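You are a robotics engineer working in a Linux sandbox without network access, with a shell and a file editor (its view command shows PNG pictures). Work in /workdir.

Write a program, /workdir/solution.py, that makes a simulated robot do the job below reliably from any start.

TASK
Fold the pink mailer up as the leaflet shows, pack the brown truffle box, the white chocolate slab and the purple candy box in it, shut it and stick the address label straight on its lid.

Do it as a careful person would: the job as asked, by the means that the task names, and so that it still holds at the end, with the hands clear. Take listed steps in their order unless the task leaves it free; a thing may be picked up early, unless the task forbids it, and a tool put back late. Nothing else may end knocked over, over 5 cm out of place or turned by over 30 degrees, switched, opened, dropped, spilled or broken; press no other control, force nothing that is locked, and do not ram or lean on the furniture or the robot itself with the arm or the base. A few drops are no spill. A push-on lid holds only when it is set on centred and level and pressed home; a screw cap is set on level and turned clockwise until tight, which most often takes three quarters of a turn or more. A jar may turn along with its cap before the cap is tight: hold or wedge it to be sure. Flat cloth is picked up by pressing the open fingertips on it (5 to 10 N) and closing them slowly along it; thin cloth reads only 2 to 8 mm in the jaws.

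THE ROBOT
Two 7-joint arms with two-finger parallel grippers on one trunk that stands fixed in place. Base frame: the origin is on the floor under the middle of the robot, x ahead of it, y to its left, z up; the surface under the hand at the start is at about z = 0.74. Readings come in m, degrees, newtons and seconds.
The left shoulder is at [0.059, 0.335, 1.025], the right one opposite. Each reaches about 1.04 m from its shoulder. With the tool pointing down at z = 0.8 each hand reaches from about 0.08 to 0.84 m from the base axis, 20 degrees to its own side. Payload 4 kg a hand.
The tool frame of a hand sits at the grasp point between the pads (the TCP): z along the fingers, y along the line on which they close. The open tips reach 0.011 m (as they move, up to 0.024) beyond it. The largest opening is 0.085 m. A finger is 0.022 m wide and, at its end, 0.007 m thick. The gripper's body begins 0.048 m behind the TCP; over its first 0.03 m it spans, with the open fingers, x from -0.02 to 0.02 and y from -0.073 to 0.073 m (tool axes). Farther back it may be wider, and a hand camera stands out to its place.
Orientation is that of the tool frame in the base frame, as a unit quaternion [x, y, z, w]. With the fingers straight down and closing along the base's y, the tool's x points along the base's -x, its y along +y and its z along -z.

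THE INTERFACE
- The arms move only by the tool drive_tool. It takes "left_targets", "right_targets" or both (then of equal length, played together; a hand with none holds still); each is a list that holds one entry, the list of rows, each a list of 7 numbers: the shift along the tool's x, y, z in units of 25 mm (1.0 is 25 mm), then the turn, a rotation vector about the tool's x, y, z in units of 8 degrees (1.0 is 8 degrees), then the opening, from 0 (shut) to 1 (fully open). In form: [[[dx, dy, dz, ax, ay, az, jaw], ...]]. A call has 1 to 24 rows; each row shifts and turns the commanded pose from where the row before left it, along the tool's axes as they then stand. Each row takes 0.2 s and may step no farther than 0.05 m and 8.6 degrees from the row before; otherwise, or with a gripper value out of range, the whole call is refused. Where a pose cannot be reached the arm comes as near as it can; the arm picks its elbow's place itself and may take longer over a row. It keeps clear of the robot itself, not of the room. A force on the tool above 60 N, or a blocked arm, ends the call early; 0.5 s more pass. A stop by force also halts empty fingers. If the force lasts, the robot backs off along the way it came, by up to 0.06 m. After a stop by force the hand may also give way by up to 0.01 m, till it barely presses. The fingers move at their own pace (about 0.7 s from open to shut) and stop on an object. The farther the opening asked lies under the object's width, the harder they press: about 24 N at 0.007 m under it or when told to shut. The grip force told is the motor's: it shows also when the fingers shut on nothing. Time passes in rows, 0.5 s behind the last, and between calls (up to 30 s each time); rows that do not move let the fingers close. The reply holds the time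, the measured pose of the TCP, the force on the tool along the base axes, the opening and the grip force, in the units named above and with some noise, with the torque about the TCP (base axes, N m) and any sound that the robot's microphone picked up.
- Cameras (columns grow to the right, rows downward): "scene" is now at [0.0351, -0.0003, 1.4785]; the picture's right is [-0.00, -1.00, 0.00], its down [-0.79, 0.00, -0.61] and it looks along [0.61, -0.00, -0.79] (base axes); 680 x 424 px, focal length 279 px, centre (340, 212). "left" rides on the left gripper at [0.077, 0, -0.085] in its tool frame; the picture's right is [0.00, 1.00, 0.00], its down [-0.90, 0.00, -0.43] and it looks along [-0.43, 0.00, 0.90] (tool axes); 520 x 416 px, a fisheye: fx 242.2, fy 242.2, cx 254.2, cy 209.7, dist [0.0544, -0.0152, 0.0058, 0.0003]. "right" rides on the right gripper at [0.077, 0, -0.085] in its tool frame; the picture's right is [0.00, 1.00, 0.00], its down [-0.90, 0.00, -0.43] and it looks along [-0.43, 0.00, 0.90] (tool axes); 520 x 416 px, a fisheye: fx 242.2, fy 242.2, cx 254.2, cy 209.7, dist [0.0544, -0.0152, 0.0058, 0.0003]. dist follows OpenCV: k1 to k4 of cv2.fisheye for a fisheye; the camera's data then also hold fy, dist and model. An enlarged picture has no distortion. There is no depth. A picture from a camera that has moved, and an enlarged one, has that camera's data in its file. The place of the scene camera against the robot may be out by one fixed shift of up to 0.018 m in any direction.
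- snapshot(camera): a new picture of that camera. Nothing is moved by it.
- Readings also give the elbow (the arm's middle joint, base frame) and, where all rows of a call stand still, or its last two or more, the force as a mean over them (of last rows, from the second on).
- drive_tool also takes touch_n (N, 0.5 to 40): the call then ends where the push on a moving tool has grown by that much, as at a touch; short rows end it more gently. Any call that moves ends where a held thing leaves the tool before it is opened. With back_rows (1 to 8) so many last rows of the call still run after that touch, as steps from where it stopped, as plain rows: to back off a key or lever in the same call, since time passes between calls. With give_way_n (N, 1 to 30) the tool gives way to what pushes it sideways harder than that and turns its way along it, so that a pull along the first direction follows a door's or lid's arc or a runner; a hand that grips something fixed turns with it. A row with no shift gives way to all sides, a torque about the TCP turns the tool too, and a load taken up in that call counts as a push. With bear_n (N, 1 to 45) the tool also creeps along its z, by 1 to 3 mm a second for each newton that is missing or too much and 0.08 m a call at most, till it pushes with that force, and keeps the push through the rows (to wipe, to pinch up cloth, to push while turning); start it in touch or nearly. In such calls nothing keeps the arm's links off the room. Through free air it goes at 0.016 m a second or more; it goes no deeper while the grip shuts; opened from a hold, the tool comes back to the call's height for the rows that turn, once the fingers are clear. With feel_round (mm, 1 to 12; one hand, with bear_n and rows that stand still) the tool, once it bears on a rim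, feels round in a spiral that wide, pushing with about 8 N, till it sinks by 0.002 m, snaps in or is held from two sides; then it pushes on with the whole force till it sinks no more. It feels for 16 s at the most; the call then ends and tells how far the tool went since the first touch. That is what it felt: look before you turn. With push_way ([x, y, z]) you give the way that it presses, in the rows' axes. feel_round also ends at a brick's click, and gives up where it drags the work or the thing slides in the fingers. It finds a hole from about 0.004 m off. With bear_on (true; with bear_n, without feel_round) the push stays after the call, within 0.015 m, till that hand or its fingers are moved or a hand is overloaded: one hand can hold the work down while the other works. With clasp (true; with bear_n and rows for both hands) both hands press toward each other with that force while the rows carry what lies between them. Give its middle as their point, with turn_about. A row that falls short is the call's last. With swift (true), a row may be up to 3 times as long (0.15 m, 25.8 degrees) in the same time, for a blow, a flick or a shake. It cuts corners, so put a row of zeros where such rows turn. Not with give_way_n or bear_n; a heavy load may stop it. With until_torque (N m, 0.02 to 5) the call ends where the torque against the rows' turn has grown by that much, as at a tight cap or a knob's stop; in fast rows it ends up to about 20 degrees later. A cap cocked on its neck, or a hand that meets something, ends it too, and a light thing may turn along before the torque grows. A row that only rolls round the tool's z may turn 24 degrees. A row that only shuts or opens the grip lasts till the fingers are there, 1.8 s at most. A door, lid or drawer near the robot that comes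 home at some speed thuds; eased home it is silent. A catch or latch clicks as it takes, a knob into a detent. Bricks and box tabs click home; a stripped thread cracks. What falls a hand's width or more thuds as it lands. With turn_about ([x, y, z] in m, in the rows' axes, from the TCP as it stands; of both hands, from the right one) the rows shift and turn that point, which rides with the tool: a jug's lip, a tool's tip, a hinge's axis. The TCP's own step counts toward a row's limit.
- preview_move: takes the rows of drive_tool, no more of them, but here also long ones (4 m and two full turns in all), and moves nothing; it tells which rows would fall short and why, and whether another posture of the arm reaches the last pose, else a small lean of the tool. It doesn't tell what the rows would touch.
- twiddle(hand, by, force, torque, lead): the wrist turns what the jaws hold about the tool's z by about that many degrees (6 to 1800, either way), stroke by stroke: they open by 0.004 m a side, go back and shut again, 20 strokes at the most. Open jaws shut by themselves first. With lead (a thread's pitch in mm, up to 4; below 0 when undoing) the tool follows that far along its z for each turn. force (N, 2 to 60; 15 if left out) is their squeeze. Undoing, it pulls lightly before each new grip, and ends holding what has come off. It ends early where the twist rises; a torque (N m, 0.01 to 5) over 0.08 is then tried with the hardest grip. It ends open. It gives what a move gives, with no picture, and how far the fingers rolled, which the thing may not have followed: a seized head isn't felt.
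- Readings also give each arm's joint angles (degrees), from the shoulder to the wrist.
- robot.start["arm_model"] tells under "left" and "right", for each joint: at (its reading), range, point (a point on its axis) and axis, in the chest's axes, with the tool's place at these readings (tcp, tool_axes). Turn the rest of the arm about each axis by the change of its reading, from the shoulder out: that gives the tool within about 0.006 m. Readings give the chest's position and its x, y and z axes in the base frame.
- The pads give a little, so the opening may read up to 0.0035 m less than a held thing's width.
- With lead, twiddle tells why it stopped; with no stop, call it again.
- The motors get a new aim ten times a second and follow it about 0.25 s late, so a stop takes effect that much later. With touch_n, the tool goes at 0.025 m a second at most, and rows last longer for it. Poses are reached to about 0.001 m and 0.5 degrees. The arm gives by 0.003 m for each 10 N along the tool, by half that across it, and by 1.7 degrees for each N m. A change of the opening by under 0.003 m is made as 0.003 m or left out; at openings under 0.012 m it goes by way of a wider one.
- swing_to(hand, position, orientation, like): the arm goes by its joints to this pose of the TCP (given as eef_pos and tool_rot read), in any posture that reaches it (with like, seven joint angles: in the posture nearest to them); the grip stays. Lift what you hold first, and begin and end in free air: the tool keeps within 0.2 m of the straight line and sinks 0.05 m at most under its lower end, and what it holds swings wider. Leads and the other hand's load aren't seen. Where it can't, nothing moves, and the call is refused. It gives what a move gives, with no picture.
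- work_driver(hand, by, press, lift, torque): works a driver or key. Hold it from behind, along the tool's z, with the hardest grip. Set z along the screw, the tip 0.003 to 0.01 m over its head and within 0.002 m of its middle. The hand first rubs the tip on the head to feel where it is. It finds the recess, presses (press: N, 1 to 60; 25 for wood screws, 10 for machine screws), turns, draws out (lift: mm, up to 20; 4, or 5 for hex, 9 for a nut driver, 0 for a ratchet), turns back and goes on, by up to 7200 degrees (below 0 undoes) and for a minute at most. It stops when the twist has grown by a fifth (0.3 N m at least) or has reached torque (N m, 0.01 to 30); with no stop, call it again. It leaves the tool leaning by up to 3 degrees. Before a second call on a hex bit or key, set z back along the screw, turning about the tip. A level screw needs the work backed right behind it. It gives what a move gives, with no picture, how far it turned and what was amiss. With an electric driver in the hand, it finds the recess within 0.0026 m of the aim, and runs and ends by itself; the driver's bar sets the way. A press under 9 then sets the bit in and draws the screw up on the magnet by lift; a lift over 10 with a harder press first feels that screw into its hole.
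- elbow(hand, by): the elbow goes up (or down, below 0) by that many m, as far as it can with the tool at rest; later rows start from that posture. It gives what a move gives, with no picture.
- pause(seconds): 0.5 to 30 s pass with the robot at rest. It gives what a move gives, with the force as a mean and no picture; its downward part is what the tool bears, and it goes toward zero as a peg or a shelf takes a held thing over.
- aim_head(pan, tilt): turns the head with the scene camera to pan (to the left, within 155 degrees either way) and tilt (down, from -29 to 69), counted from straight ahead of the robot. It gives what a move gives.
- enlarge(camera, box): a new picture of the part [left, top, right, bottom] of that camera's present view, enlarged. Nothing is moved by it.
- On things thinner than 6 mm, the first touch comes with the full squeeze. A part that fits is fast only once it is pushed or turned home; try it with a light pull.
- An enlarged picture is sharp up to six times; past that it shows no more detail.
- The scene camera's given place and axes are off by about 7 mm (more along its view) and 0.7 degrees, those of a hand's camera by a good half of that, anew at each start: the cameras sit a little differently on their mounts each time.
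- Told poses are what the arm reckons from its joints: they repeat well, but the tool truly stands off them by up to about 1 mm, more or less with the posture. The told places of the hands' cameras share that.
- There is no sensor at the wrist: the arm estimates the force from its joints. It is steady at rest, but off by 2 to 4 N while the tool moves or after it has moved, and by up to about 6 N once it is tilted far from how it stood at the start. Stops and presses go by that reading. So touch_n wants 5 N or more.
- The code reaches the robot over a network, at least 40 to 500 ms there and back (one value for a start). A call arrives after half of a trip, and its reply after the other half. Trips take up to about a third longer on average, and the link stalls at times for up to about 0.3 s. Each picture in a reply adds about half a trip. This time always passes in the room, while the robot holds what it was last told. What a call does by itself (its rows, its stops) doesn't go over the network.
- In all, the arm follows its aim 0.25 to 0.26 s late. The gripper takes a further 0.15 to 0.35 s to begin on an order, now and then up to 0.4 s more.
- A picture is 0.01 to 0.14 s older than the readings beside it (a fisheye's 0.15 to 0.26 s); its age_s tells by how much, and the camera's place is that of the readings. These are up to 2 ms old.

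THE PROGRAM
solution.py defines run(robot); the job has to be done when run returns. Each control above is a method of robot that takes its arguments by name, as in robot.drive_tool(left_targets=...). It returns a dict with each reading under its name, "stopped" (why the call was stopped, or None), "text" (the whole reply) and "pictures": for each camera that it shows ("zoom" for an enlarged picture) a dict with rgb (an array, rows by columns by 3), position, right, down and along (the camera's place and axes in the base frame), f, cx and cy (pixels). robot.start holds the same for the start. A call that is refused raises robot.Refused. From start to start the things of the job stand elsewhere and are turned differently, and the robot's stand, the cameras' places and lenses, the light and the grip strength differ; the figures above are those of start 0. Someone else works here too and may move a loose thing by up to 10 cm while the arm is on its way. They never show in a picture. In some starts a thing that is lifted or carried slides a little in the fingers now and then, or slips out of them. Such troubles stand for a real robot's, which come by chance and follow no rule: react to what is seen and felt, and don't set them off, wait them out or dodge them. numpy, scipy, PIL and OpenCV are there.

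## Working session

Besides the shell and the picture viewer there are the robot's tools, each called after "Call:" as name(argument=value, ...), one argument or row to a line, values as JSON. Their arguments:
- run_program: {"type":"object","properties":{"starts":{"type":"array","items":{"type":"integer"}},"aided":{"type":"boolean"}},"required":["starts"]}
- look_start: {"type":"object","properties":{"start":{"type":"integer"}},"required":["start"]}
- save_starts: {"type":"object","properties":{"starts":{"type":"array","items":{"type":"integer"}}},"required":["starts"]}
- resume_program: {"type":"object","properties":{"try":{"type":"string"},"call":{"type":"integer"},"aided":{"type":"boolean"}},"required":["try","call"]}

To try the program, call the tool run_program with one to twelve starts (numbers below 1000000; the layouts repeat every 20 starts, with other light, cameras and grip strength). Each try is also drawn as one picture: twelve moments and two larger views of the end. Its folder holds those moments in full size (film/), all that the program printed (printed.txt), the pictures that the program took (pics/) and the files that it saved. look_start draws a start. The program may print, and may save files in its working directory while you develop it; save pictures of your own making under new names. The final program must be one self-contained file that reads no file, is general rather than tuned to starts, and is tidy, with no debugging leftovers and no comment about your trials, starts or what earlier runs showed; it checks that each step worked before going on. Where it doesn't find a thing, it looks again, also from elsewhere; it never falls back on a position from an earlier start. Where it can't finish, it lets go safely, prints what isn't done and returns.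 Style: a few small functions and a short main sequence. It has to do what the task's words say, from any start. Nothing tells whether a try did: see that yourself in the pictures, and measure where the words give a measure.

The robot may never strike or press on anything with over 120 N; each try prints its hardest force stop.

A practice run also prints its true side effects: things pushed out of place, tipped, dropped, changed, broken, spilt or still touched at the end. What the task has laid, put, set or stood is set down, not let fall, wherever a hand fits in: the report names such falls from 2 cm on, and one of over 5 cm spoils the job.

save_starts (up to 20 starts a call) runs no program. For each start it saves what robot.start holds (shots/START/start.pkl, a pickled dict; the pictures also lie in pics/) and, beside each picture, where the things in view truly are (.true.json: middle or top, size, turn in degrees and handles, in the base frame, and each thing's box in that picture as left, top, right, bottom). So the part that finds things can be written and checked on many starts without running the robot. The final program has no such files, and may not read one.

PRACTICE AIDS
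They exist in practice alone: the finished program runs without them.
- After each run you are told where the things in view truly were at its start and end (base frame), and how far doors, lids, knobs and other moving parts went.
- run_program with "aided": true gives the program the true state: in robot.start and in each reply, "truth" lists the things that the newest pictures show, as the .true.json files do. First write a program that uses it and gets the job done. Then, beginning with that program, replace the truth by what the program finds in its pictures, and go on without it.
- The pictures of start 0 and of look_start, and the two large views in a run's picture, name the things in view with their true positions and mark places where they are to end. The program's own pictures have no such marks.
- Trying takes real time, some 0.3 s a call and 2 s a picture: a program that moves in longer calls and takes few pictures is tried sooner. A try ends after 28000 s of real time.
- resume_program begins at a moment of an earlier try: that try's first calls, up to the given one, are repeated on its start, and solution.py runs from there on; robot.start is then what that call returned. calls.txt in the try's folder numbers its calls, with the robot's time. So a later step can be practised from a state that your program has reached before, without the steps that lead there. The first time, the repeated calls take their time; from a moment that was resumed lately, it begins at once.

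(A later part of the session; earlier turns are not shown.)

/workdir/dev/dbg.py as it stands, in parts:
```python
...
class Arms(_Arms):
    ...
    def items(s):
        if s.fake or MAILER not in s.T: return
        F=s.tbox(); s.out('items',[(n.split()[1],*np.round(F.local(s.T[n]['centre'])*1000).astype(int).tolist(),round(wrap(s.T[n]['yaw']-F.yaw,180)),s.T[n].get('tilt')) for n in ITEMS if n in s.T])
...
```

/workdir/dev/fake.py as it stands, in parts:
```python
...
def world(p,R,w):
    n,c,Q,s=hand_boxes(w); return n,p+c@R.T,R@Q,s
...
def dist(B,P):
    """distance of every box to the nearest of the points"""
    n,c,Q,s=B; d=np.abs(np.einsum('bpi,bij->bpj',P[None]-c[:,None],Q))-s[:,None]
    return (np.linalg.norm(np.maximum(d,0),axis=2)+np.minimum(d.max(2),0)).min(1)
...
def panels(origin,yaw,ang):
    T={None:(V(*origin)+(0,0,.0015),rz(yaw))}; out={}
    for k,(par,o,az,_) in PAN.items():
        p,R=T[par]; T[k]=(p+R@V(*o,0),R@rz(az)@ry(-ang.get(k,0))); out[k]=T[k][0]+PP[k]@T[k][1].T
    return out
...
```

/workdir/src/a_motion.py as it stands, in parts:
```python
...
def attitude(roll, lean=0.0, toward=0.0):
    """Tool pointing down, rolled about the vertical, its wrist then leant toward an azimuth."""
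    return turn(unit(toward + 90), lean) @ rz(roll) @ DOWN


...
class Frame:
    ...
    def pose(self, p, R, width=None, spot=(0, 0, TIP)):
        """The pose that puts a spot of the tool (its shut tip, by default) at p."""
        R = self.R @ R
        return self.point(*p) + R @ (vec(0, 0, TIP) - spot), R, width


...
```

```bash
cd /workdir; cat src/e_fold.py
```

```text
SCOOP = 0.05                          # opening while one finger works on an edge
HOME = Frame((0, 0, 0), 0)

# Room that the card, and a hand at work on it, take on the board: rectangles (x0, y0, x1, y1).
BLANK = [(-0.1, -0.14, 0.116, 0.14), (-0.057, -0.227, 0.057, 0.227), (0.12, -0.135, 0.21, 0.135),
         (0.2, -0.078, 0.285, 0.078)]
FLAP_ROOM = BLANK + [(0.28, 0.03, 0.335, 0.06), (-0.16, -0.12, -0.1, 0.0)]
SIDE_ROOM = {"left": [(-0.057, -0.227, 0.057, 0.227), (-0.035, 0.2, -0.005, 0.278), (-0.11, 0.09, 0.11, 0.19),
                      (0.03, -0.24, 0.13, -0.09)],
             "right": [(-0.057, -0.227, 0.057, 0.1), (-0.05, -0.36, 0.01, -0.2), (-0.11, -0.31, 0.13, -0.09)]}


class Hinge(Frame):
    """A level crease: x runs out along the flat panel; lean is outward, roll is +-90 (jaws across it)."""

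    def __init__(self, box, x, y, outward, roll):
        super().__init__(box.point(x, y, CARD / 2), box.yaw + outward)
        self.roll = roll

    def at(self, xz, lean, width, spot=(0, 0, TIP)):
        return self.pose((xz[0], 0, xz[1]), attitude(self.roll, lean), width, spot)

    def pad(self, xz, lean, depth=0.0, width=SCOOP, finger=1):
        """The pad of the outer finger (or the inner one, -1) at xz, that far up from its tip."""
        return self.at(xz, lean, width, (0, -finger * np.sign(self.roll) * width / 2, finger_reach(width) - depth))

    def pinch(self, angle, radius=0.03, width=0.0, base=(0, 0)):
        return self.at(base + polar(radius, angle), 90 - angle, width)

    def behind(self, angle, lean, gap=0.0, radius=0.05):
        """The shut fingertip against the outside of the panel, when that stands at this angle."""
        back, up = (np.interp(angle, [90, 170], ends) for ends in ([0.0075, 0.002], [0.005, 0.001]))
        return self.at(polar(radius, angle) + polar(back + gap, angle - 90), lean, 0, (0, 0, TIP - up))


def roomy(scene, shape, x, y, yaw, turns=(0,), poses=()):
    """The place near a wanted one where a shape keeps clear of the things about and the hands reach their poses."""
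    things, shape, middle = scene.obstacles(), np.array(shape), scene.board.origin[0]

    def cost(box):
        local = box.local(things)[:, None, :2]
        clear = np.maximum(shape[:, :2] - local, local - shape[:, 2:]).max(axis=2).min()
        wrists = [(hand, box.point(*pose[0]), box.point(*wrist_at(pose))) for hand, pose in poses]
        short = sum(strain(hand, wrist) + 3 * max(0, middle - 0.212 - tip[0]) + max(0, wrist[0] - middle - 0.2)
                    for hand, tip, wrist in wrists)
        return np.linalg.norm(box.origin[:2] - (x, y)) + 0.002 * abs(box.yaw - yaw) + 4 * short - 12 * min(clear, 0.012)
    shifts = np.arange(-0.1, 0.101, 0.01)
    return min((Frame((x + dx, y + dy, scene.top), yaw + by) for dx in shifts for dy in shifts for by in turns), key=cost)


def way_to(scene, shape, goal):
    """Places by which the mailer slides and turns to a goal."""
    box = scene.box
    count = int(abs(goal.yaw - box.yaw) / 15) + 2
    return [roomy(scene, shape, *(box.origin + t * (goal.origin - box.origin))[:2], box.yaw + t * (goal.yaw - box.yaw))
            for t in np.arange(1, count) / count] + [goal]


def lift_edge(arms, hand, hinge, length, push, holds):
    """Pushes on a flat panel's edge and takes it up by friction, which leaves it bent up."""
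    floor, reach = -CARD / 2 - 0.001, length - push
    start = hinge.pad((length + 0.007, floor), 8)
    arms.move({hand: [raised(start, z) for z in (0.03, 0.009, 0.003, 0)],
               **{holder: [raised(pose, z) for z in (0.012, 0.002, -0.008)] for holder, pose in holds.items()}})
    arms.go(hand, hinge.pad((reach, floor), 8),
            *[hinge.pad(polar(reach, t) * (1, 1.05) - (0, CARD / 2), 8) for t in (5, 10, 16, 23, 30, 37, 44, 51)], step=0.007)
    arms.log("lift")  #dev


def scoop(arms, hand, hinge, length, angle):
    """Gets a finger under a lifted panel, raises it to an angle and pinches it."""
    lean = max(90 - angle - 2, 20)
    under = [hinge.pad(polar(length - 0.0025, t), max(min(lean, 78 - t), 90 - angle - 2), np.interp(t, [20, 70], [0.014, 0.026]))
             for t in np.linspace(20, angle - 12, 2 + (angle > 60) * 3)]
    arms.go(hand, hinge.pad((length - 0.011, 0.044), 14), hinge.pad((length + 0.008, 0.028), (14 + lean) / 2),
            hinge.pad((length + 0.005, 0.006), lean), *under,
            hinge.pinch(angle, length - 0.028, 0.02), *stay(hinge.pinch(angle, length - 0.028), 0.6), step=0.02)
    arms.log("pinch")  #dev


def take_edge(arms, scene, hand, panel, crease, length, push, angle, holds=lambda box: {}):
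    """Takes a flat panel up by its edge into a pinch, while the other hand holds the card down."""
    def hover(box):
        return {hand: raised(Hinge(box, *crease).pad((length + 0.007, 0), 8), 0.1),
                **{holder: raised(pose, 0.035) for holder, pose in holds(box).items()}}
    for more in (0, 0.003, 0.006, 0):
        box = scene.approach(hand, MAILER, hover)
        lift_edge(arms, hand, Hinge(box, *crease), length, push + more, holds(box))
        scoop(arms, hand, Hinge(box, *crease), length, angle)
        if arms.holds(hand, CARD):
            return box
        arms.go(hand, arms.backed(hand, 0.05, SCOOP))
        scene.folds[panel] = (12, 15)
    raise Failed(f"no hold on the mailer's {panel} panel")


def side_hold(box):
    """The right hand's shut tip on the near side panel, leaning out, and toward the lid if it is short of room."""
    poses = [box.pose((-0.015, 0.15, 0), attitude(-90, lean, toward), 0) for lean, toward in ((26, 90), (28, 70), (31, 55))]
    return {"right": min(poses, key=lambda pose: strain("right", wrist_at(pose)))}


def swung_lid(box, wall, lid, flap):
    """The hand that pinches the flap, for angles of the back wall, the lid and the flap."""
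    return Hinge(box, HALF_X, 0.05, 0, 90).pinch(wall + lid + flap, FLAP - 0.028, 0, polar(BACK, wall) + polar(LID, wall + lid))


def behind_lid(box):
    return Hinge(box, HALF_X, 0.05, 0, 90).at((0.17, 0.095), 63, 0)


def front_grip(box, angle=90, width=0.0, back=0.0):
    """The right hand on the front wall, on its own side of the notch and leaning to that side."""
    R = turn((0, 1, 0), angle - 90) @ attitude(-90, 23, -90)
    x, z = polar(0.038, angle)
    return box.pose(vec(-HALF_X - x, -0.048, z + CARD / 2) - back * R[:, 2], R, width)


def side_grip(box, hand="left", width=0.0, x=-0.025, z=0.026, lean=12):
    """A hand astride the double wall on its side."""
    return box.pose((x, SIDE[hand] * (HALF_Y - RIM / 2), z), attitude(0, lean, 180), width)


def side_crease(hand, y=HALF_Y):
    return -0.02, SIDE[hand] * y, 90 * SIDE[hand], -90 * SIDE[hand]


def front_crease(box):
    """The hand that best reaches the flat front wall, and how it meets that wall's crease."""
    hand = min(HANDS[::-1], key=lambda hand: strain(hand, wrist_at(Hinge(box, -HALF_X, 0, 180, 90).pad((WALL, 0), 20)))
               + 0.01 * (hand == "right" and not -20 < box.yaw < 120))
    roll = min((-90, 90), key=lambda roll: max(abs(yaw + 180 + roll - 360 * (hand == "right" or roll > 0) - 150 * SIDE[hand])
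                                               for yaw in (box.yaw, 90)))
    return hand, (-HALF_X, 0.03 * SIDE[hand], 180, roll)


def raise_front(arms, scene):
    """Raises the front wall, and by it turns the blank till its lid lies to the left."""
    hand, crease = front_crease(scene.box)
    holder = other(hand)

    def holds(box):
        toward = box.yaw + np.clip(wrap(90 * SIDE[holder] - box.yaw), -90, 90)
        return {holder: (box.point(0.01, crease[1], 0) + 0.01 * unit(toward), attitude(toward, 47, toward), 0)}

    def pinch(box, angle, width=0.0):
        return Hinge(box, *crease).pinch(angle, WALL - 0.028, width)
    arms.expect("FW LFE RFE")  #dev
    box = take_edge(arms, scene, hand, "front", crease, WALL, 0.011, 76, holds)
    arms.fly({holder: [arms.backed(holder, 0.06), parked(holder)]})
    poses = [("left", swung_lid(HOME, 85, 6, -1)), ("left", behind_lid(HOME)), (hand, pinch(HOME, 88)),
             ("right", HOME.pose((-0.015, 0.15, 0), attitude(-90, 28, 70))), ("right", front_grip(HOME, 62, 0, 0.06))]
    goal = roomy(scene, FLAP_ROOM, 0.55, scene.board.origin[1] - 0.06, 90, (-30, -20, -10, 0, 10, 20), poses)
    places = way_to(scene, BLANK, goal)
    arms.expect_none(places, BLANK)  #dev
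    arms.go(hand, pinch(box, 104), *[pinch(place, 104) for place in places], *stay(pinch(goal, 104), 2.6 - 0.4 * len(places)),
            pinch(goal, 88), *jaws(0.03), raised(pinch(goal, 88, 0.03), 0.06), step=0.03)
    scene.places[MAILER], scene.folds["front"] = Frame(goal.point(0.012, 0, 0), goal.yaw), (57, 8)
    arms.log("turned")  #dev
    arms.expect("", FW=57)  #dev
    arms.fly({"right": [parked("right")]})
    scene.approach("left", MAILER, lambda box: {"left": viewing("left", box.point(0.1, 0, 0), box.yaw + 90, 0.32)})
    if abs(scene.box.yaw - goal.yaw) > 25:
        raise Failed("the mailer slipped while it was turned")


def crease_back(arms, box):
    """Presses the back wall so far over that it springs back upright."""
    back = Hinge(box, HALF_X, 0.05, 0, 90)

    def behind(angle, gap=0.0):
        return back.behind(angle, np.interp(angle, [60, 90, 140, 170], [64, 52, 26, 10]), gap, np.interp(angle, [70, 125], [0.059, 0.05]))
    arms.sweep(range(60, 171, 10), "right")  #dev
    arms.go("left", behind_lid(box), behind(55, 0.01), *[behind(t) for t in (*range(60, 140, 10), *range(140, 169, 4))])
    arms.log("peak")  #dev
    arms.go("left", *[behind(t) for t in np.linspace(168, 178, 7)], *stay(behind(178), 3.4))
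    arms.log("held")  #dev
    arms.go("left", *[behind(t) for t in np.linspace(178, 90, 7)[1:]], back.at((0.08, 0.08), 50, 0))
    arms.log("rest")  #dev
    arms.expect("", BW=90, L=0, FW=50, LBE=-42, RBE=-42)  #dev


def raise_back(arms, scene):
    """Takes the lid up by its flap, then creases the back wall."""
    arms.expect("TF L BW LLW RLW LBE RBE", FW=60)  #dev
    box = take_edge(arms, scene, "left", "flap", (HALF_X + BACK + LID, 0.05, 0, 90), FLAP, 0.012, 48, side_hold)
    arms.go("left", *[swung_lid(box, 85 * t, 6 * min(1, 4 * t), 48 - 49 * t) for t in np.linspace(0, 1, 12)[1:]],
            *stay(swung_lid(box, 85, 6, -1), 2.4))
    arms.log("swing")  #dev
    arms.sweep((60, 75, 85), "right")  #dev
    arms.go("left", *[swung_lid(box, wall, 8, 0) for wall in (77, 69, 62)], *jaws(0.03))
    arms.expect("", BW=56, TF=10)  #dev
    arms.fly({"left": [arms.backed("left", 0.05), box.pose((0.286, 0.05, 0.2), attitude(90, 45), 0), behind_lid(box)]})
    scene.folds.update({"back": (91, 6), "lid": (0, 2), "flap": (11, 6), "left back ear": (-38, 15), "right back ear": (-38, 15)})
    for attempt in range(2):
        crease_back(arms, box)
        box = scene.approach("left", MAILER, lambda box: {"left": box.pose((0.24, 0.06, 0.16), attitude(90, 25, 0), 0)})
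        if scene.angles["back"] > 80:
            return arms.park("left")
    raise Failed("the back wall does not stay up")


def slide_for(arms, scene, worker, grip):
    """Slides the box in one hand's grip to where the other hand has room to work."""
    side, hand = SIDE[worker], other(worker)
    poses = [(hand, grip(HOME)), (worker, HOME.pose((0.02, 0.06 * side, 0.02), attitude(0, 34, 145 * side))),
             (worker, HOME.pose((-0.09, 0.12 * side, 0.02), attitude(0, 20, 90 * side))),
             (worker, HOME.pose((-0.02, 0.08 * side, 0.1), attitude(0, 14, -90 * side))), (worker, side_grip(HOME, worker, 0, 0.03, 0.02, 40)),
             *[("left", HOME.pose((0.115, 0.18, 0.12), attitude(0, 56, 72)))] * (worker == "left")]
    goal = roomy(scene, SIDE_ROOM[worker], 0.45, scene.board.origin[1] + 0.04 - 0.045 * side, 3 * side, (0, 9 * side, -6 * side), poses)
    shape = BLANK[:2] if worker == "left" else SIDE_ROOM[worker][:1]
    places = way_to(scene, shape, goal)
    arms.expect_none(places, shape)  #dev
    arms.go(hand, *[grip(place) for place in places], raised(grip(goal), -0.009), step=0.03)
    scene.places[MAILER] = goal
    arms.log("carried")  #dev


def release(arms, box, hand):
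    """Opens a hand that holds a wall and takes it up and out to its side."""
    side = SIDE[hand]
    arms.expect("FW LFE LBE RFE RBE LOW LWT LIW ROW RWT RIW")  #dev
    arms.go(hand, arms.shifted(hand, (0, 0, 0.009)), *jaws(0.025, 0.6), arms.backed(hand, 0.04), arms.backed(hand, 0.085))
    arms.fly({hand: [box.pose((-0.04, 0.18 * side, 0.13), attitude(20 * side, 20, 100 * side), 0)]})


def take_front(arms, scene):
    """Pinches the front wall, stands it up and turns the box by it till the lid is at the far side."""
    for attempt in range(3):
        box = scene.approach("right", MAILER, lambda box: {"right": front_grip(box, 62, 0.04, 0.09)}, arms.backed("right", 0.07))
        angle = np.clip(scene.angles["front"] + 4, 54, 80)
        arms.expect("FW")  #dev
        arms.go("right", front_grip(box, angle, 0.04, 0.045), front_grip(box, angle, 0.04), *stay(front_grip(box, angle), 1.0))
        arms.log("pinch")  #dev
        if arms.holds("right", CARD):
            slide_for(arms, scene, "left", front_grip)
        if arms.holds("right", CARD):
            return scene.folds.update({"front": (89, 1), "back": (86, 5)})
        arms.go("right", *jaws(0.04))
    raise Failed("no hold on the front wall")


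def take_side(arms, scene):
    """Takes the box over by its finished left wall and makes room for the right hand."""
    arms.expect("FW LOW LWT LIW LFE LBE RFE RBE")  #dev
    arms.go("left", *stay(side_grip(scene.box), 0.8))
    arms.log("astride")  #dev
    if not arms.holds("left", DOUBLE):
        raise Failed("no hold on the left wall")
    release(arms, scene.box, "right")
    slide_for(arms, scene, "right", side_grip)


def fold_ears(arms, scene, hand):
    """Turns in the two ears on a hand's side, each so far that it springs back to a right angle."""
    side = SIDE[hand]

    def behind(end, angle):
        along, across = turn((0, 0, end * side), angle) @ (0, side, 0), turn((0, 0, end * side), angle) @ (end, 0, 0)
        c, s = np.abs(unit(angle)[:2])
        p = vec(end * HALF_X, side * EAR_Y, 0.023) + np.interp(angle, [30, 80], [0.043, 0.038]) * along
        lean, toward = (np.interp(angle, [70, 110, 160], v) for v in ([44, 38, 34], [92, 125, 145])) if end > 0 else (20, 90)
        return scene.box.pose(p + (CARD / 2 + 0.011 * c + 0.0065 * s) * across, attitude(12 * side, lean, toward * side), 0, (0, 0, TIP - 0.004))

    def at(x, y, z, lean, toward=90, roll=12):
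        return scene.box.pose((x, y * side, z), attitude(roll * side, lean, toward * side), 0)
    c = hand[0].upper()  #dev
    arms.expect("FW", FW=90)  #dev
    scene.approach(hand, MAILER, lambda box: {hand: at(0.04, 0.2, 0.14, 30, 90, 25)})
    arms.go(hand, at(0.115, 0.16, 0.1, 40, 85), at(0.115, 0.125, 0.065, 43, 85), at(0.115, 0.11, 0.022, 43, 85))
    arms.expect(f"FW {c}BE")  #dev
    arms.go(hand, *[behind(1, t) for t in np.linspace(-20, 172, 10)])
    arms.log("ear", [hand])  #dev
    arms.go(hand, *stay(behind(1, 168), 2.6), *[behind(1, t) for t in (120, 90, 60)], at(0, 0.16, 0.045, 25), at(-0.1, 0.165, 0.035, 20))
    arms.expect(f"FW {c}FE", **{c + "BE": 88})  #dev
    arms.go(hand, *[behind(-1, t) for t in np.linspace(-35, 160, 10)])
    arms.log("ear", [hand])  #dev
    arms.go(hand, *stay(behind(-1, 160), 2.2), *[behind(-1, t) for t in (120, 90, 60)], at(0, 0.15, 0.05, 22))
    arms.expect("FW", **{c + "FE": 88})  #dev
    arms.log("eared", [hand])  #dev
    scene.folds.update({hand + " front ear": (88, 4), hand + " back ear": (88, 4)})


def raise_side(arms, scene, hand):
    """Takes a side panel up by its edge and creases its outer wall."""
    c = hand[0].upper()  #dev
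    arms.expect(f"FW {c}IW {c}WT {c}OW")  #dev
    box = take_edge(arms, scene, hand, hand + " inner", side_crease(hand, HALF_Y + OUTER + RIM), INNER, 0.009, 48)

    def swung(wall, panel):
        return Hinge(box, *side_crease(hand)).pinch(panel, INNER - 0.028, 0, polar(OUTER + RIM - 0.004 * min(1, wall / 30), wall))
    arms.go(hand, *[swung(t, np.interp(t, [0, 45, 90], [48, 82, 94])) for t in np.linspace(0, 88, 11)[1:]],
            *stay(swung(88, 94), 1.0), swung(75, 86), swung(60, 76), *jaws(0.03))
    arms.log("up", [hand])  #dev
    arms.go(hand, arms.backed(hand, 0.045))
    arms.expect(f"FW {c}IW", **{c + "OW": 52, c + "IW": 18})  #dev
    scene.folds.update({hand + " outer": (52, 8), hand + " inner": (17, 8)})


def straighten_back(arms, scene):
    """Nudges the back wall upright: while it leans out, its ear stands in the way of the side wall's rim."""
    def finger(x, y, z, lean=56, toward=72):
        return scene.box.pose((x, y, z), attitude(0, lean, toward), 0, (0.011, 0, TIP))
    way = [finger(0.05, 0.22, 0.15, 35, 80), finger(0.105, 0.18, 0.12), finger(0.095, 0.075, 0.105)]
    arms.expect("FW", BW=81)  #dev
    arms.fly({"left": way})
    arms.expect("FW L LLW")  #dev
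    arms.go("left", *stay(finger(HALF_X + 0.0055, 0.075, 0.105), 0.6), step=0.006)
    arms.log("nudged", ["left"])  #dev
    arms.expect("FW L LLW", BW=88)  #dev
    arms.fly({"left": way[::-1]})
    scene.folds["back"] = (87, 3)


def roll_side(arms, box, hand):
    """Rolls a raised side wall over the ears and squeezes it; tells whether it lies double."""
    outer = Hinge(box, *side_crease(hand))
    c = hand[0].upper()  #dev
    arms.go(hand, outer.at((0.1, 0.14), 20, 0), outer.at((0.12, 0.07), 45, 0), outer.behind(35, 52, 0.008))
    arms.expect(f"FW {c}IW {c}WT {c}OW {c}FE")  #dev

    def inner_pad(*way):
        return [outer.pad((x, z), lean, 0, width, -1) for x, z, lean, width in way]
    arms.go(hand, *[outer.behind(t, np.interp(t, [40, 90], [52, 20])) for t in (45, 55, 65, 75, 85, 90)],
            *inner_pad((0.007, 0.06, 22, 0.012), (0.007, 0.066, 22, 0.03), (0.007, 0.072, 22, 0.045), (0.007, 0.076, 22, 0.05),
                       (0.007, 0.078, 22, 0.05)))
    arms.log("outer", [hand])  #dev
    arms.go(hand, *inner_pad((-0.008, 0.088, 26, 0.05), (-0.025, 0.088, 30, 0.05), (-0.038, 0.076, 30, 0.05),
                             (-0.042, 0.062, 22, 0.049), (-0.041, 0.044, 13, 0.045), (-0.036, 0.027, 5, 0.039),
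                             (-0.032, 0.014, 0, 0.035)), step=0.01)
    arms.log("down", [hand])  #dev
    for start in (0.035, 0.026, 0.022):
        # the fingers rise as they shut, which lifts the tabs over the floor
        arms.go(hand, *[outer.at((0.002 - max(width, 0.011) / 2, z), 0, width) for width, z in
                        zip(np.linspace(start, 0, 7), np.linspace(0.014, 0.028, 7))], outer.at((-RIM / 2, 0.028), 0, 0),
                *stay(outer.at((-RIM / 2, 0.021), 0, 0), 0.4))
        arms.log("squeeze", [hand])  #dev
        if arms.holds(hand, DOUBLE - 0.001):
            return True
        arms.go(hand, *jaws(0.028, 0.6), outer.at((-0.012, 0.014), 0, 0.028))
    return False


def latch_side(arms, box, hand):
    """Guides the rolled wall between the fingers and presses on its rim with the palm; tells whether both tabs click."""
    def leant(z, width):
        return side_grip(box, hand, width, 0.03, z, 40)
    c = hand[0].upper()  #dev
    arms.expect(f"FW {c}IW {c}WT {c}OW {c}FE {c}BE", **{c + "OW": 90, c + "IW": 90, c + "WT": 90})  #dev
    arms.go(hand, *jaws(0.015, 0.4), side_grip(box, hand, 0.015, 0.005, 0.026, 20))
    for width, depth in ((0.0095, 0.001), (0.0095, -0.005), (0.0088, -0.006), (0.0099, -0.006), (0.008, -0.006)):
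        arms.go(hand, *stay(leant(0.028, 0.015), 0.6), *stay(leant(0.026, width), 0.8),
                *[leant(z, width) for z in np.linspace(0.016, depth, 5)], leant(depth, width))
        arms.log("palm", [hand])  #dev
        arms.clicks += 2 * arms.fake  #dev
        if arms.clicks >= 2:
            break
    arms.go(hand, leant(0.024, None), *jaws(0.025, 0.4), side_grip(box, hand, 0.025))
    return arms.clicks >= 2


def fold_side(arms, scene, hand):
    """Folds one side wall over its ears and locks it; leaves the hand astride it."""
    arms.clicks = 0
    fold_ears(arms, scene, hand)
    raise_side(arms, scene, hand)
    if hand == "left":
        straighten_back(arms, scene)
    box = scene.approach(hand, MAILER, lambda box: {hand: Hinge(box, *side_crease(hand)).at((0.1, 0.14), 20, 0)})
    for attempt in range(3):
        if roll_side(arms, box, hand) and latch_side(arms, box, hand):
            scene.folds.update({f"{hand} {panel}": (90, 0) for panel in ("outer", "rim", "inner", "front ear", "back ear")})
            return scene.folds.update({"front": (89.5, 0), "back": (89, 1)})
        arms.go(hand, *jaws(0.03, 0.6), arms.shifted(hand, (0, 0, 0.11)))
    raise Failed(f"the {hand} wall does not lock")


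def fold_box(arms, scene):
    raise_front(arms, scene)
    raise_back(arms, scene)
    take_front(arms, scene)
    fold_side(arms, scene, "left")
    take_side(arms, scene)
    fold_side(arms, scene, "right")
    release(arms, scene.box, "right")
    arms.fly({"right": [parked("right")]})
    goal = scene.middle
    arms.expect_none([goal], [(-0.06, -0.135, 0.06, 0.135)])  #dev
    arms.go("left", side_grip(scene.box), side_grip(goal), raised(side_grip(goal), -0.009), step=0.03)
    scene.places[MAILER] = goal
    release(arms, goal, "left")
    arms.log("folded")  #dev
```

```bash
cd /workdir; for r in 058_start83 052_start60 051_start56; do echo == $r; grep -E -B1 -A3 "^on item +t[0-9]+ l [-0-9]+,-" runs/$r/log.txt | grep -E '^(items|on item)' | cut -c1-110 | head -8; grep -E '^items' runs/$r/log.txt | head -2; done; cat dev/fake.py | head -150; cat mk.sh
```

```text
== 058_start83
on item  t319 l 6,-46,26 F-1,1,0 w0.0 | d-1,1,1 y0 BW=89 FW=89 RBE=90 RFE=90 RIW=86 ROW=90 RWT=94
items [('truffle', 3, -54, 12, 9, 0), ('chocolate', 168, 299, 8, 18, 0), ('candy', -32, 379, 9, 88, 0)]
on item  t401 l 4,-50,26 F-1,1,2 w0.0 | d-1,0,1 y0 BW=89 FW=89 RBE=90 RFE=90 RIW=86 ROW=90 RWT=94
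items [('truffle', 3, -58, 12, 6, 0), ('chocolate', 6, 37, 11, 2, 0), ('candy', 5, -4, 12, 2, 0)]
on item  t413 l 3,-52,26 F-1,1,0 w0.0 | d-1,1,1 y0 BW=89 FW=89 RBE=90 RFE=90 RIW=86 ROW=90 RWT=94
items [('truffle', 6, -50, 12, 5, 0), ('chocolate', 6, 37, 11, 2, 0), ('candy', 5, -4, 12, 2, 0)]
items [('truffle', 7, -51, 12, 9, 0), ('chocolate', 168, 299, 8, 18, 0), ('candy', -32, 379, 9, 88, 0)]
items [('truffle', 3, -54, 12, 9, 0), ('chocolate', 168, 299, 8, 18, 0), ('candy', -32, 379, 9, 88, 0)]
== 052_start60
on item  t534 l 2,-51,26 F-2,0,2 w0.0 | d1,-1,1 y-0 BW=90 FW=90 LIW=91 RBE=90 RFE=90 RIW=87 ROW=90 RWT=92
items [('truffle', 3, -53, 12, 5, 0), ('chocolate', 5, 35, 11, 1, 0), ('candy', 4, -6, 12, 1, 0)]
items [('truffle', 244, 212, 9, -22, 0), ('chocolate', 271, 262, 8, -23, 0), ('candy', 275, 348, 9, 39, 0)]
items [('truffle', 1, -56, 12, 0, 0), ('chocolate', 271, 262, 8, -23, 0), ('candy', 275, 348, 9, 39, 0)]
== 051_start56
on item  t333 l 5,-40,26 F-1,1,2 w0.0 | d-1,2,1 y-0 BW=89 FW=90 LIW=89 RBE=90 RFE=90 RIW=88 ROW=90 RWT=91
items [('truffle', 5, -60, 12, 1, 0), ('chocolate', 3, 283, 8, -88, 0), ('candy', 287, 281, 9, 23, 0)]
items [('truffle', -8, 47, 12, 1, 0), ('chocolate', 3, 283, 8, -88, 0), ('candy', 287, 281, 9, 23, 0)]
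items [('truffle', 6, -46, 12, 4, 0), ('chocolate', 3, 283, 8, -88, 0), ('candy', 287, 281, 9, 23, 0)]
"""Offline stand-in for the robot: kinematics, clearances, time. usage: python3 dev/fake.py starts [-v]"""
import sys,pickle,inspect,importlib.util,numpy as np
sys.path.insert(0,'/workdir/dev')
from scipy.spatial.transform import Rotation as Rot
import kin
from layouts import layout,ITEMS
V=lambda *a:np.array(a,float)
def rz(d): return Rot.from_euler('z',d,degrees=True).as_matrix()
def ry(d): return Rot.from_euler('y',d,degrees=True).as_matrix()
def ext(w): return float(np.interp(w,[0,.02,.034,.05,.065,.075,.085],[.024,.0238,.023,.0208,.0176,.0147,.011]))
_c={}
def hand_boxes(w):
    k=round(w,3)
    if k in _c: return _c[k]
    e=ext(w); f=w/0.085; B=[]
    def box(n,x0,x1,y0,y1,z0,z1): B.append((n,V((x0+x1)/2,(y0+y1)/2,(z0+z1)/2),np.eye(3),np.abs(V(x1-x0,y1-y0,z1-z0))/2))
    def link(hx,a,b,r):
        d=V(0,b[0]-a[0],b[1]-a[1]); L=np.linalg.norm(d); d/=L; x=V(1,0,0)
        B.append(('link',V(0,(a[0]+b[0])/2,(a[1]+b[1])/2),np.stack([x,np.cross(d,x),d],1),V(hx,r,L/2+r)))
    for s in (1,-1):
        box('tip',-.011,.011,s*w/2,s*(w/2+.0065),e-.0375,e); box('tip',-.008,.008,s*w/2,s*(w/2+.0125),e-.04,e-.007)
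        box('knuckle',-.014,.014,s*(w/2+.002),s*(w/2+.028),e-.054,e-.04)
        k2=(s*(.056+.009*f**.6),-.063-.025*f)
        link(.014,(s*(w/2+.024),e-.049),k2,.0065); link(.019,(s*(w/2+.0075),e-.044),(s*.013,-.079),.006); link(.008,k2,(s*.031,-.085),.007)
    box('palm',-.02,.02,-.04,.04,-.1,-.065); box('palm',-.015,.015,-.022,.022,-.07,-.049)
    for a in (0,45):
        B.append(('body',V(0,0,-.15),rz(a),V(.034,.034,.05))); B.append(('wrist',V(0,0,-.28),rz(a),V(.04,.04,.08)))
    box('block',-.056,-.03,-.016,.016,-.121,-.083); box('cam',.06,.097,-.014,.014,-.117,-.083); box('cam',.03,.07,-.006,.006,-.127,-.1); box('cam',.03,.078,-.046,.046,-.17,-.135)
    _c[k]=([b[0] for b in B],np.array([b[1] for b in B]),np.array([b[2] for b in B]),np.array([b[3] for b in B])); return _c[k]
_g=np.array([(x,y,z) for x in (-1,0,1) for y in (-1,0,1) for z in (-1,-.5,0,.5,1) if max(abs(x),abs(y),abs(z))==1],float)
def world(p,R,w):
    n,c,Q,s=hand_boxes(w); return n,p+c@R.T,R@Q,s
def pts(B): n,c,Q,s=B; return c[:,None]+np.einsum('bij,bpj->bpi',Q,_g[None]*s[:,None])
def dist(B,P):
    """distance of every box to the nearest of the points"""
    n,c,Q,s=B; d=np.abs(np.einsum('bpi,bij->bpj',P[None]-c[:,None],Q))-s[:,None]
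    return (np.linalg.norm(np.maximum(d,0),axis=2)+np.minimum(d.max(2),0)).min(1)
def one(c,size,yaw): return ['x'],V(*c)[None],rz(yaw)[None],V(*size)[None]/2
def gap(A,B):
    PA=pts(A); d=np.minimum(dist(A,pts(B).reshape(-1,3)),[dist(B,p).min() for p in PA]) if len(B[0])==1 else dist(A,pts(B).reshape(-1,3))
    i=d.argmin(); return d[i],A[0][i]
def poly_pts(poly,h=0.006):
    import cv2
    poly=np.array(poly,np.float32); lo,hi=poly.min(0),poly.max(0)
    P=[(x,y) for x in np.arange(lo[0],hi[0],0.011) for y in np.arange(lo[1],hi[1],0.011) if cv2.pointPolygonTest(poly,(float(x),float(y)),False)>0]
    for a,b in zip(poly,np.roll(poly,-1,0)):
        P+=list(np.linspace(a,b,int(np.linalg.norm(b-a)/h)+2))
    return np.c_[np.array(P),np.zeros(len(P))]
def rect(l,w): return [(0,-w),(l,-w),(l,w),(0,w)]
# name: parent, origin in parent, outward azimuth in parent, outline (x outward)
PAN={'FW':(None,(-.0565,0),180,rect(.0625,.09)),'BW':(None,(.0565,0),0,rect(.0635,.09)),'L':('BW',(.0635,0),0,rect(.109,.082)),'TF':('L',(.109,0),0,[(0,-.078),(.04,-.078),(.056,-.062),(.056,.062),(.04,.078),(0,.078)])}
for c,s in (('L',1),('R',-1)):
    ear=lambda k:[(0,k*.0025),(.05,k*.0025),(.05,k*.0445),(.028,k*.058),(0,k*.0595)]
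    PAN[c+'FE']=('FW',(0,-s*.09),-90*s,ear(s)); PAN[c+'BE']=('BW',(0,s*.09),90*s,ear(-s))
    PAN[c+'LW']=('L',(0,s*.082),90*s,[(0,-s*.002),(.035,-s*.022),(.053,-s*.048),(.053,-s*.084),(0,-s*.102)])
    PAN[c+'OW']=(None,(0,s*.093),90*s,rect(.063,.0565)); PAN[c+'WT']=(c+'OW',(.063,0),0,rect(.007,.054)); PAN[c+'IW']=(c+'WT',(.007,0),0,rect(.062,.052))
PP={k:poly_pts(v[3]) for k,v in PAN.items()}
def panels(origin,yaw,ang):
    T={None:(V(*origin)+(0,0,.0015),rz(yaw))}; out={}
    for k,(par,o,az,_) in PAN.items():
        p,R=T[par]; T[k]=(p+R@V(*o,0),R@rz(az)@ry(-ang.get(k,0))); out[k]=T[k][0]+PP[k]@T[k][1].T
    return out
class Refused(Exception): pass
class Fake:
    Refused=Refused; fake=True
    def __init__(s,n,verbose=False):
        s.start=pickle.load(open(f'/workdir/shots/{n%20}/start.pkl','rb')); s.T=layout(n%20); s.start['truth']=list(s.T.values()); s.v=verbose; s.n=n
        s.t=0; s.q={}; s.p={}; s.R={}; s.w={}; s.warn={}; s.pan={}; s.calls=0; s.off=set(); s.log=[]
        for h in ('left','right'):
            s.q[h]=V(*s.start[h+'_joint angles']); s.p[h]=V(*s.start[h+'_eef_pos']); s.R[h]=Rot.from_quat(s.start[h+'_tool_rot']).as_matrix(); s.w[h]=0.085
        s.obs={k:one(s.T[k]['centre'],np.maximum(s.T[k]['size'],.002),s.T[k]['yaw']) for k in (*ITEMS,'label feeder','address label')}
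        b=s.T['parcel board']['centre']; s.obs['leaflet']=one((b[0]+.29,b[1]-.03,.89),(.04,.36,.3),0)
    def expect(s,box,ang,skip=()):
        s.pan={k:v for k,v in panels(box.origin,box.yaw,ang).items() if k not in skip}
    def slide(s,places,shape):
        sh=np.array(shape)
        for k,B in s.obs.items():
            if k in s.off or k=='address label': continue
            P=pts(B).reshape(-1,3)
            for p in places:
                l=p.local(P)[:,None,:2]; s.flag(s.where(),'card-'+k,np.maximum(sh[:,:2]-l,l-sh[:,2:]).max(2).min()*1000,6)
    def where(s):
        f=[x for x in inspect.stack(0) if x.filename.endswith('solution.py') and x.function not in ('move','go','fly','note','<listcomp>','run','<dictcomp>','<lambda>','expect_none','sweep','approach','park')]
        return '/'.join(f'{x.function}:{x.lineno}' for x in f[::-1][-2:]) or 'top:%d'%([x.lineno for x in inspect.stack(0) if x.function in ('run','fold_box')]+[0])[0]
    def flag(s,w,key,val,lim):
        if val<lim: s.warn[w,key]=min(val,s.warn.get((w,key),9e9))
    def reply(s):
        r=dict(stopped=None,text='',clock=s.t,truth=list(s.T.values()),pictures={})
        for h in s.p:
            r.update({h+'_eef_pos':s.p[h].copy(),h+'_tool_rot':Rot.from_matrix(s.R[h]).as_quat(),h+'_contact_force':[0,0,20],h+'_moment':[0,0,0],h+'_gripper_width':s.w[h],h+'_gripper_force':0,h+'_joint angles':s.q[h].copy()})
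        return r
    def lift(s,by): s.p['left']=s.p['left']+(0,0,by); return s.p['left'].copy()
    def pause(s,seconds): s.t+=seconds+.2; return s.reply()
    def snapshot(s,camera): r=s.reply(); r['pictures']={camera:s.start['pictures'][camera]}; s.t+=.3; return r
    def enlarge(s,camera,box): return s.reply()
    def swing_to(s,hand,position,orientation,like):
        s.p[hand]=V(*position); s.R[hand]=Rot.from_quat(orientation).as_matrix(); s.q[hand],e=kin.ik(hand,s.p[hand],s.R[hand],like); s.t+=3; s.flag(s.where(),'swing IK',-e*1000,-2); return s.reply()
    def aim_head(s,pan,tilt): return s.reply()
    def check(s,w,hands):
        W={h:world(s.p[h],s.R[h],s.w[h]) for h in s.p}
        if np.linalg.norm(s.p['left']-s.p['right'])<.45:
            d,n=gap(W['left'],W['right']); d2,n2=gap(W['right'],W['left']); s.flag(w,f'hands {n}/{n2}',min(d,d2)*1000,8)
        J={h:kin.fk(h,s.q[h])[2] for h in s.p}
        seg=lambda h:np.vstack([np.linspace(J[h][3],J[h][5],8),np.linspace(J[h][5],J[h][6],4)])
        s.flag(w,'arms',np.linalg.norm(seg('left')[:,None]-seg('right')[None],axis=2).min()*1000,135)
        for h in hands:
            q=s.q[h]; lo,hi=np.array(kin.AM[h]['range']).T; m=np.minimum(q-lo,hi-q)
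            s.flag(w,f'{h} j{m.argmin()+1} margin',m.min(),4); s.flag(w,f'{h} j2',q[1],8); s.flag(w,f'{h} j4',q[3],20)
            s.flag(w,f'{h} elbow z',J[h][3][2]*1000,900)
            P=pts(W[h]); z=P[:,:,2].min(1); body=[i for i,n in enumerate(W[h][0]) if n!='tip']
            s.flag(w,f'{h} low',(z[body].min()-.751)*1000,3)
            for k,B in s.obs.items():
                if k not in s.off and np.linalg.norm(B[1][0]-s.p[h])<.4:
                    d,n=gap(W[h],B); s.flag(w,f'{h} {n}-{k}',d*1000,10)
            for k,Pp in s.pan.items():
                if np.linalg.norm(Pp.mean(0)-s.p[h])<.3:
                    d=dist(W[h],Pp)-.0015
                    if np.ptp(Pp[:,2])<.001 and Pp[0,2]<.752: d=d+9*np.array([n=='tip' for n in W[h][0]])
                    i=d.argmin(); s.flag(w,f'{h} {W[h][0][i]}-{k}',d[i]*1000,2.5)
    def drive_tool(s,left_targets=None,right_targets=None,swift=False,touch_n=None,**o):
        T={h:t[0] for h,t in (('left',left_targets),('right',right_targets)) if t}; w=s.where(); s.calls+=1
        n=len(next(iter(T.values()))); assert 1<=n<=24 and all(len(t)==n for t in T.values())
        for i in range(n):
            dt=.2; moved=[]
            for h,t in T.items():
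                r=V(*t[i]); d=r[:3]*.025; a=r[3:6]*8; k=3 if swift else 1
                assert np.linalg.norm(d)<=.05*k+1e-9 and np.linalg.norm(a)<=8.6*k and 0<=r[6]<=1,(w,r)
                if np.abs(r[:6]).max()<1e-9:
                    if abs(r[6]*.085-s.w[h])>1e-4 and n==1: dt=.9
                    if abs(r[6]*.085-s.w[h])<1e-4: continue
                moved.append(h)
                s.p[h]=s.p[h]+s.R[h]@d; s.R[h]=s.R[h]@Rot.from_rotvec(a,degrees=True).as_matrix(); s.w[h]=r[6]*.085
                q,e=kin.ik(h,s.p[h],s.R[h],s.q[h],it=25); s.flag(w,f'{h} IK',-e*1000,-2)
                dt=max(dt,np.abs(q-s.q[h]).max()/60); s.q[h]=q
                if touch_n: dt=max(dt,np.linalg.norm(d)/.025)
            s.t+=dt
            if moved: s.check(w,moved)
        s.t+=.7; s.log.append((w,s.t,{h:s.q[h].round().astype(int).tolist() for h in T}))
        if s.v: print(s.calls,'%.0f'%s.t,*s.log[-1][::2])
        return s.reply()
def go(n,verbose=False,path='/workdir/solution.py'):
    import io,contextlib
    sp=importlib.util.spec_from_file_location('solution',path); m=importlib.util.module_from_spec(sp); sp.loader.exec_module(m)
    r=Fake(n,verbose)
    with contextlib.redirect_stdout(sys.stdout if verbose else io.StringIO()): m.run(r)
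    return r
def _job(n):
    r=go(n,'-v' in sys.argv); return n,r.t,r.warn
if __name__=='__main__':
    import multiprocessing as mp
#!/bin/bash
# dev build: sources + truth logging (+ extra files); "./mk.sh final" strips all of it
cd /workdir
if [ "$1" = final ]; then cat src/[a-i]_*.py | grep -v '#dev$' > solution.py; else cat src/[a-i]_*.py dev/dbg.py "$@" > solution.py; fi
python3 -c "import ast;ast.parse(open('solution.py').read())"
```

```bash
cd /workdir; ./mk.sh; cat > dev/dragfit.py <<'E'
import sys; sys.path.insert(0,'/workdir/dev'); sys.path.insert(0,'/workdir')
import numpy as np, fake, solution as S
ang=dict(FW=90,BW=90,L=0,TF=10,**{c+k:90 for c in 'LR' for k in ('OW','WT','IW','FE','BE')})
pan=fake.panels((0,0,0),0,ang)
H=S.HOME
for name,roll,lean,tw in (('old',0,20,152),('less',0,20,165),('more',0,24,145),('r90',90,20,180),('r90b',90,16,170)):
  for y in (.051,.055,.058,.062):
    out=[]
    for s in (1,-1):
        worst=(9,'')
        for x in (-.005,.004,.013):
          for t in (-5,0,5):
            p,R,w=H.pose((x,s*y,.018+.003*(s<0)),S.attitude(roll+t,lean,-s*tw),0)
            W=fake.world(p-.024*R[:,2],R,0)
            for k,P in pan.items():
                d=fake.dist(W,P)-.0015; i=d.argmin()
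                if d[i]<worst[0]: worst=(d[i],W[0][i]+'-'+k)
        out.append('%.1f %s'%(worst[0]*1000,worst[1]))
    print(name,y,out)
E
python3 dev/dragfit.py
```

```text
old 0.051 ['7.4 link-LIW', '9.0 link-RWT']
old 0.055 ['4.0 link-LWT', '5.5 link-RWT']
old 0.058 ['1.4 link-LWT', '3.0 link-RWT']
old 0.062 ['-1.7 link-LIW', '-0.3 link-RIW']
less 0.051 ['2.6 link-LWT', '4.2 link-RWT']
less 0.055 ['-0.7 link-LWT', '1.0 link-RIW']
less 0.058 ['-2.9 link-LWT', '-1.4 link-RWT']
less 0.062 ['-5.5 link-LIW', '-4.0 link-RWT']
more 0.051 ['10.1 link-FW', '11.5 link-FW']
more 0.055 ['8.0 link-LWT', '9.3 link-RWT']
more 0.058 ['5.3 link-LWT', '6.6 link-RWT']
more 0.062 ['1.7 link-LWT', '3.0 link-RWT']
r90 0.051 ['-7.6 link-FW', '-6.8 link-FW']
r90 0.055 ['-7.3 link-FW', '-6.9 link-FW']
r90 0.058 ['-7.5 link-FW', '-6.7 link-FW']
r90 0.062 ['-7.6 link-FW', '-6.8 link-FW']
r90b 0.051 ['-4.6 link-FW', '-2.2 link-FW']
r90b 0.055 ['-4.4 link-FW', '-2.6 link-FW']
r90b 0.058 ['-4.7 link-FW', '-2.3 link-FW']
r90b 0.062 ['-4.6 link-FW', '-2.1 link-FW']
```

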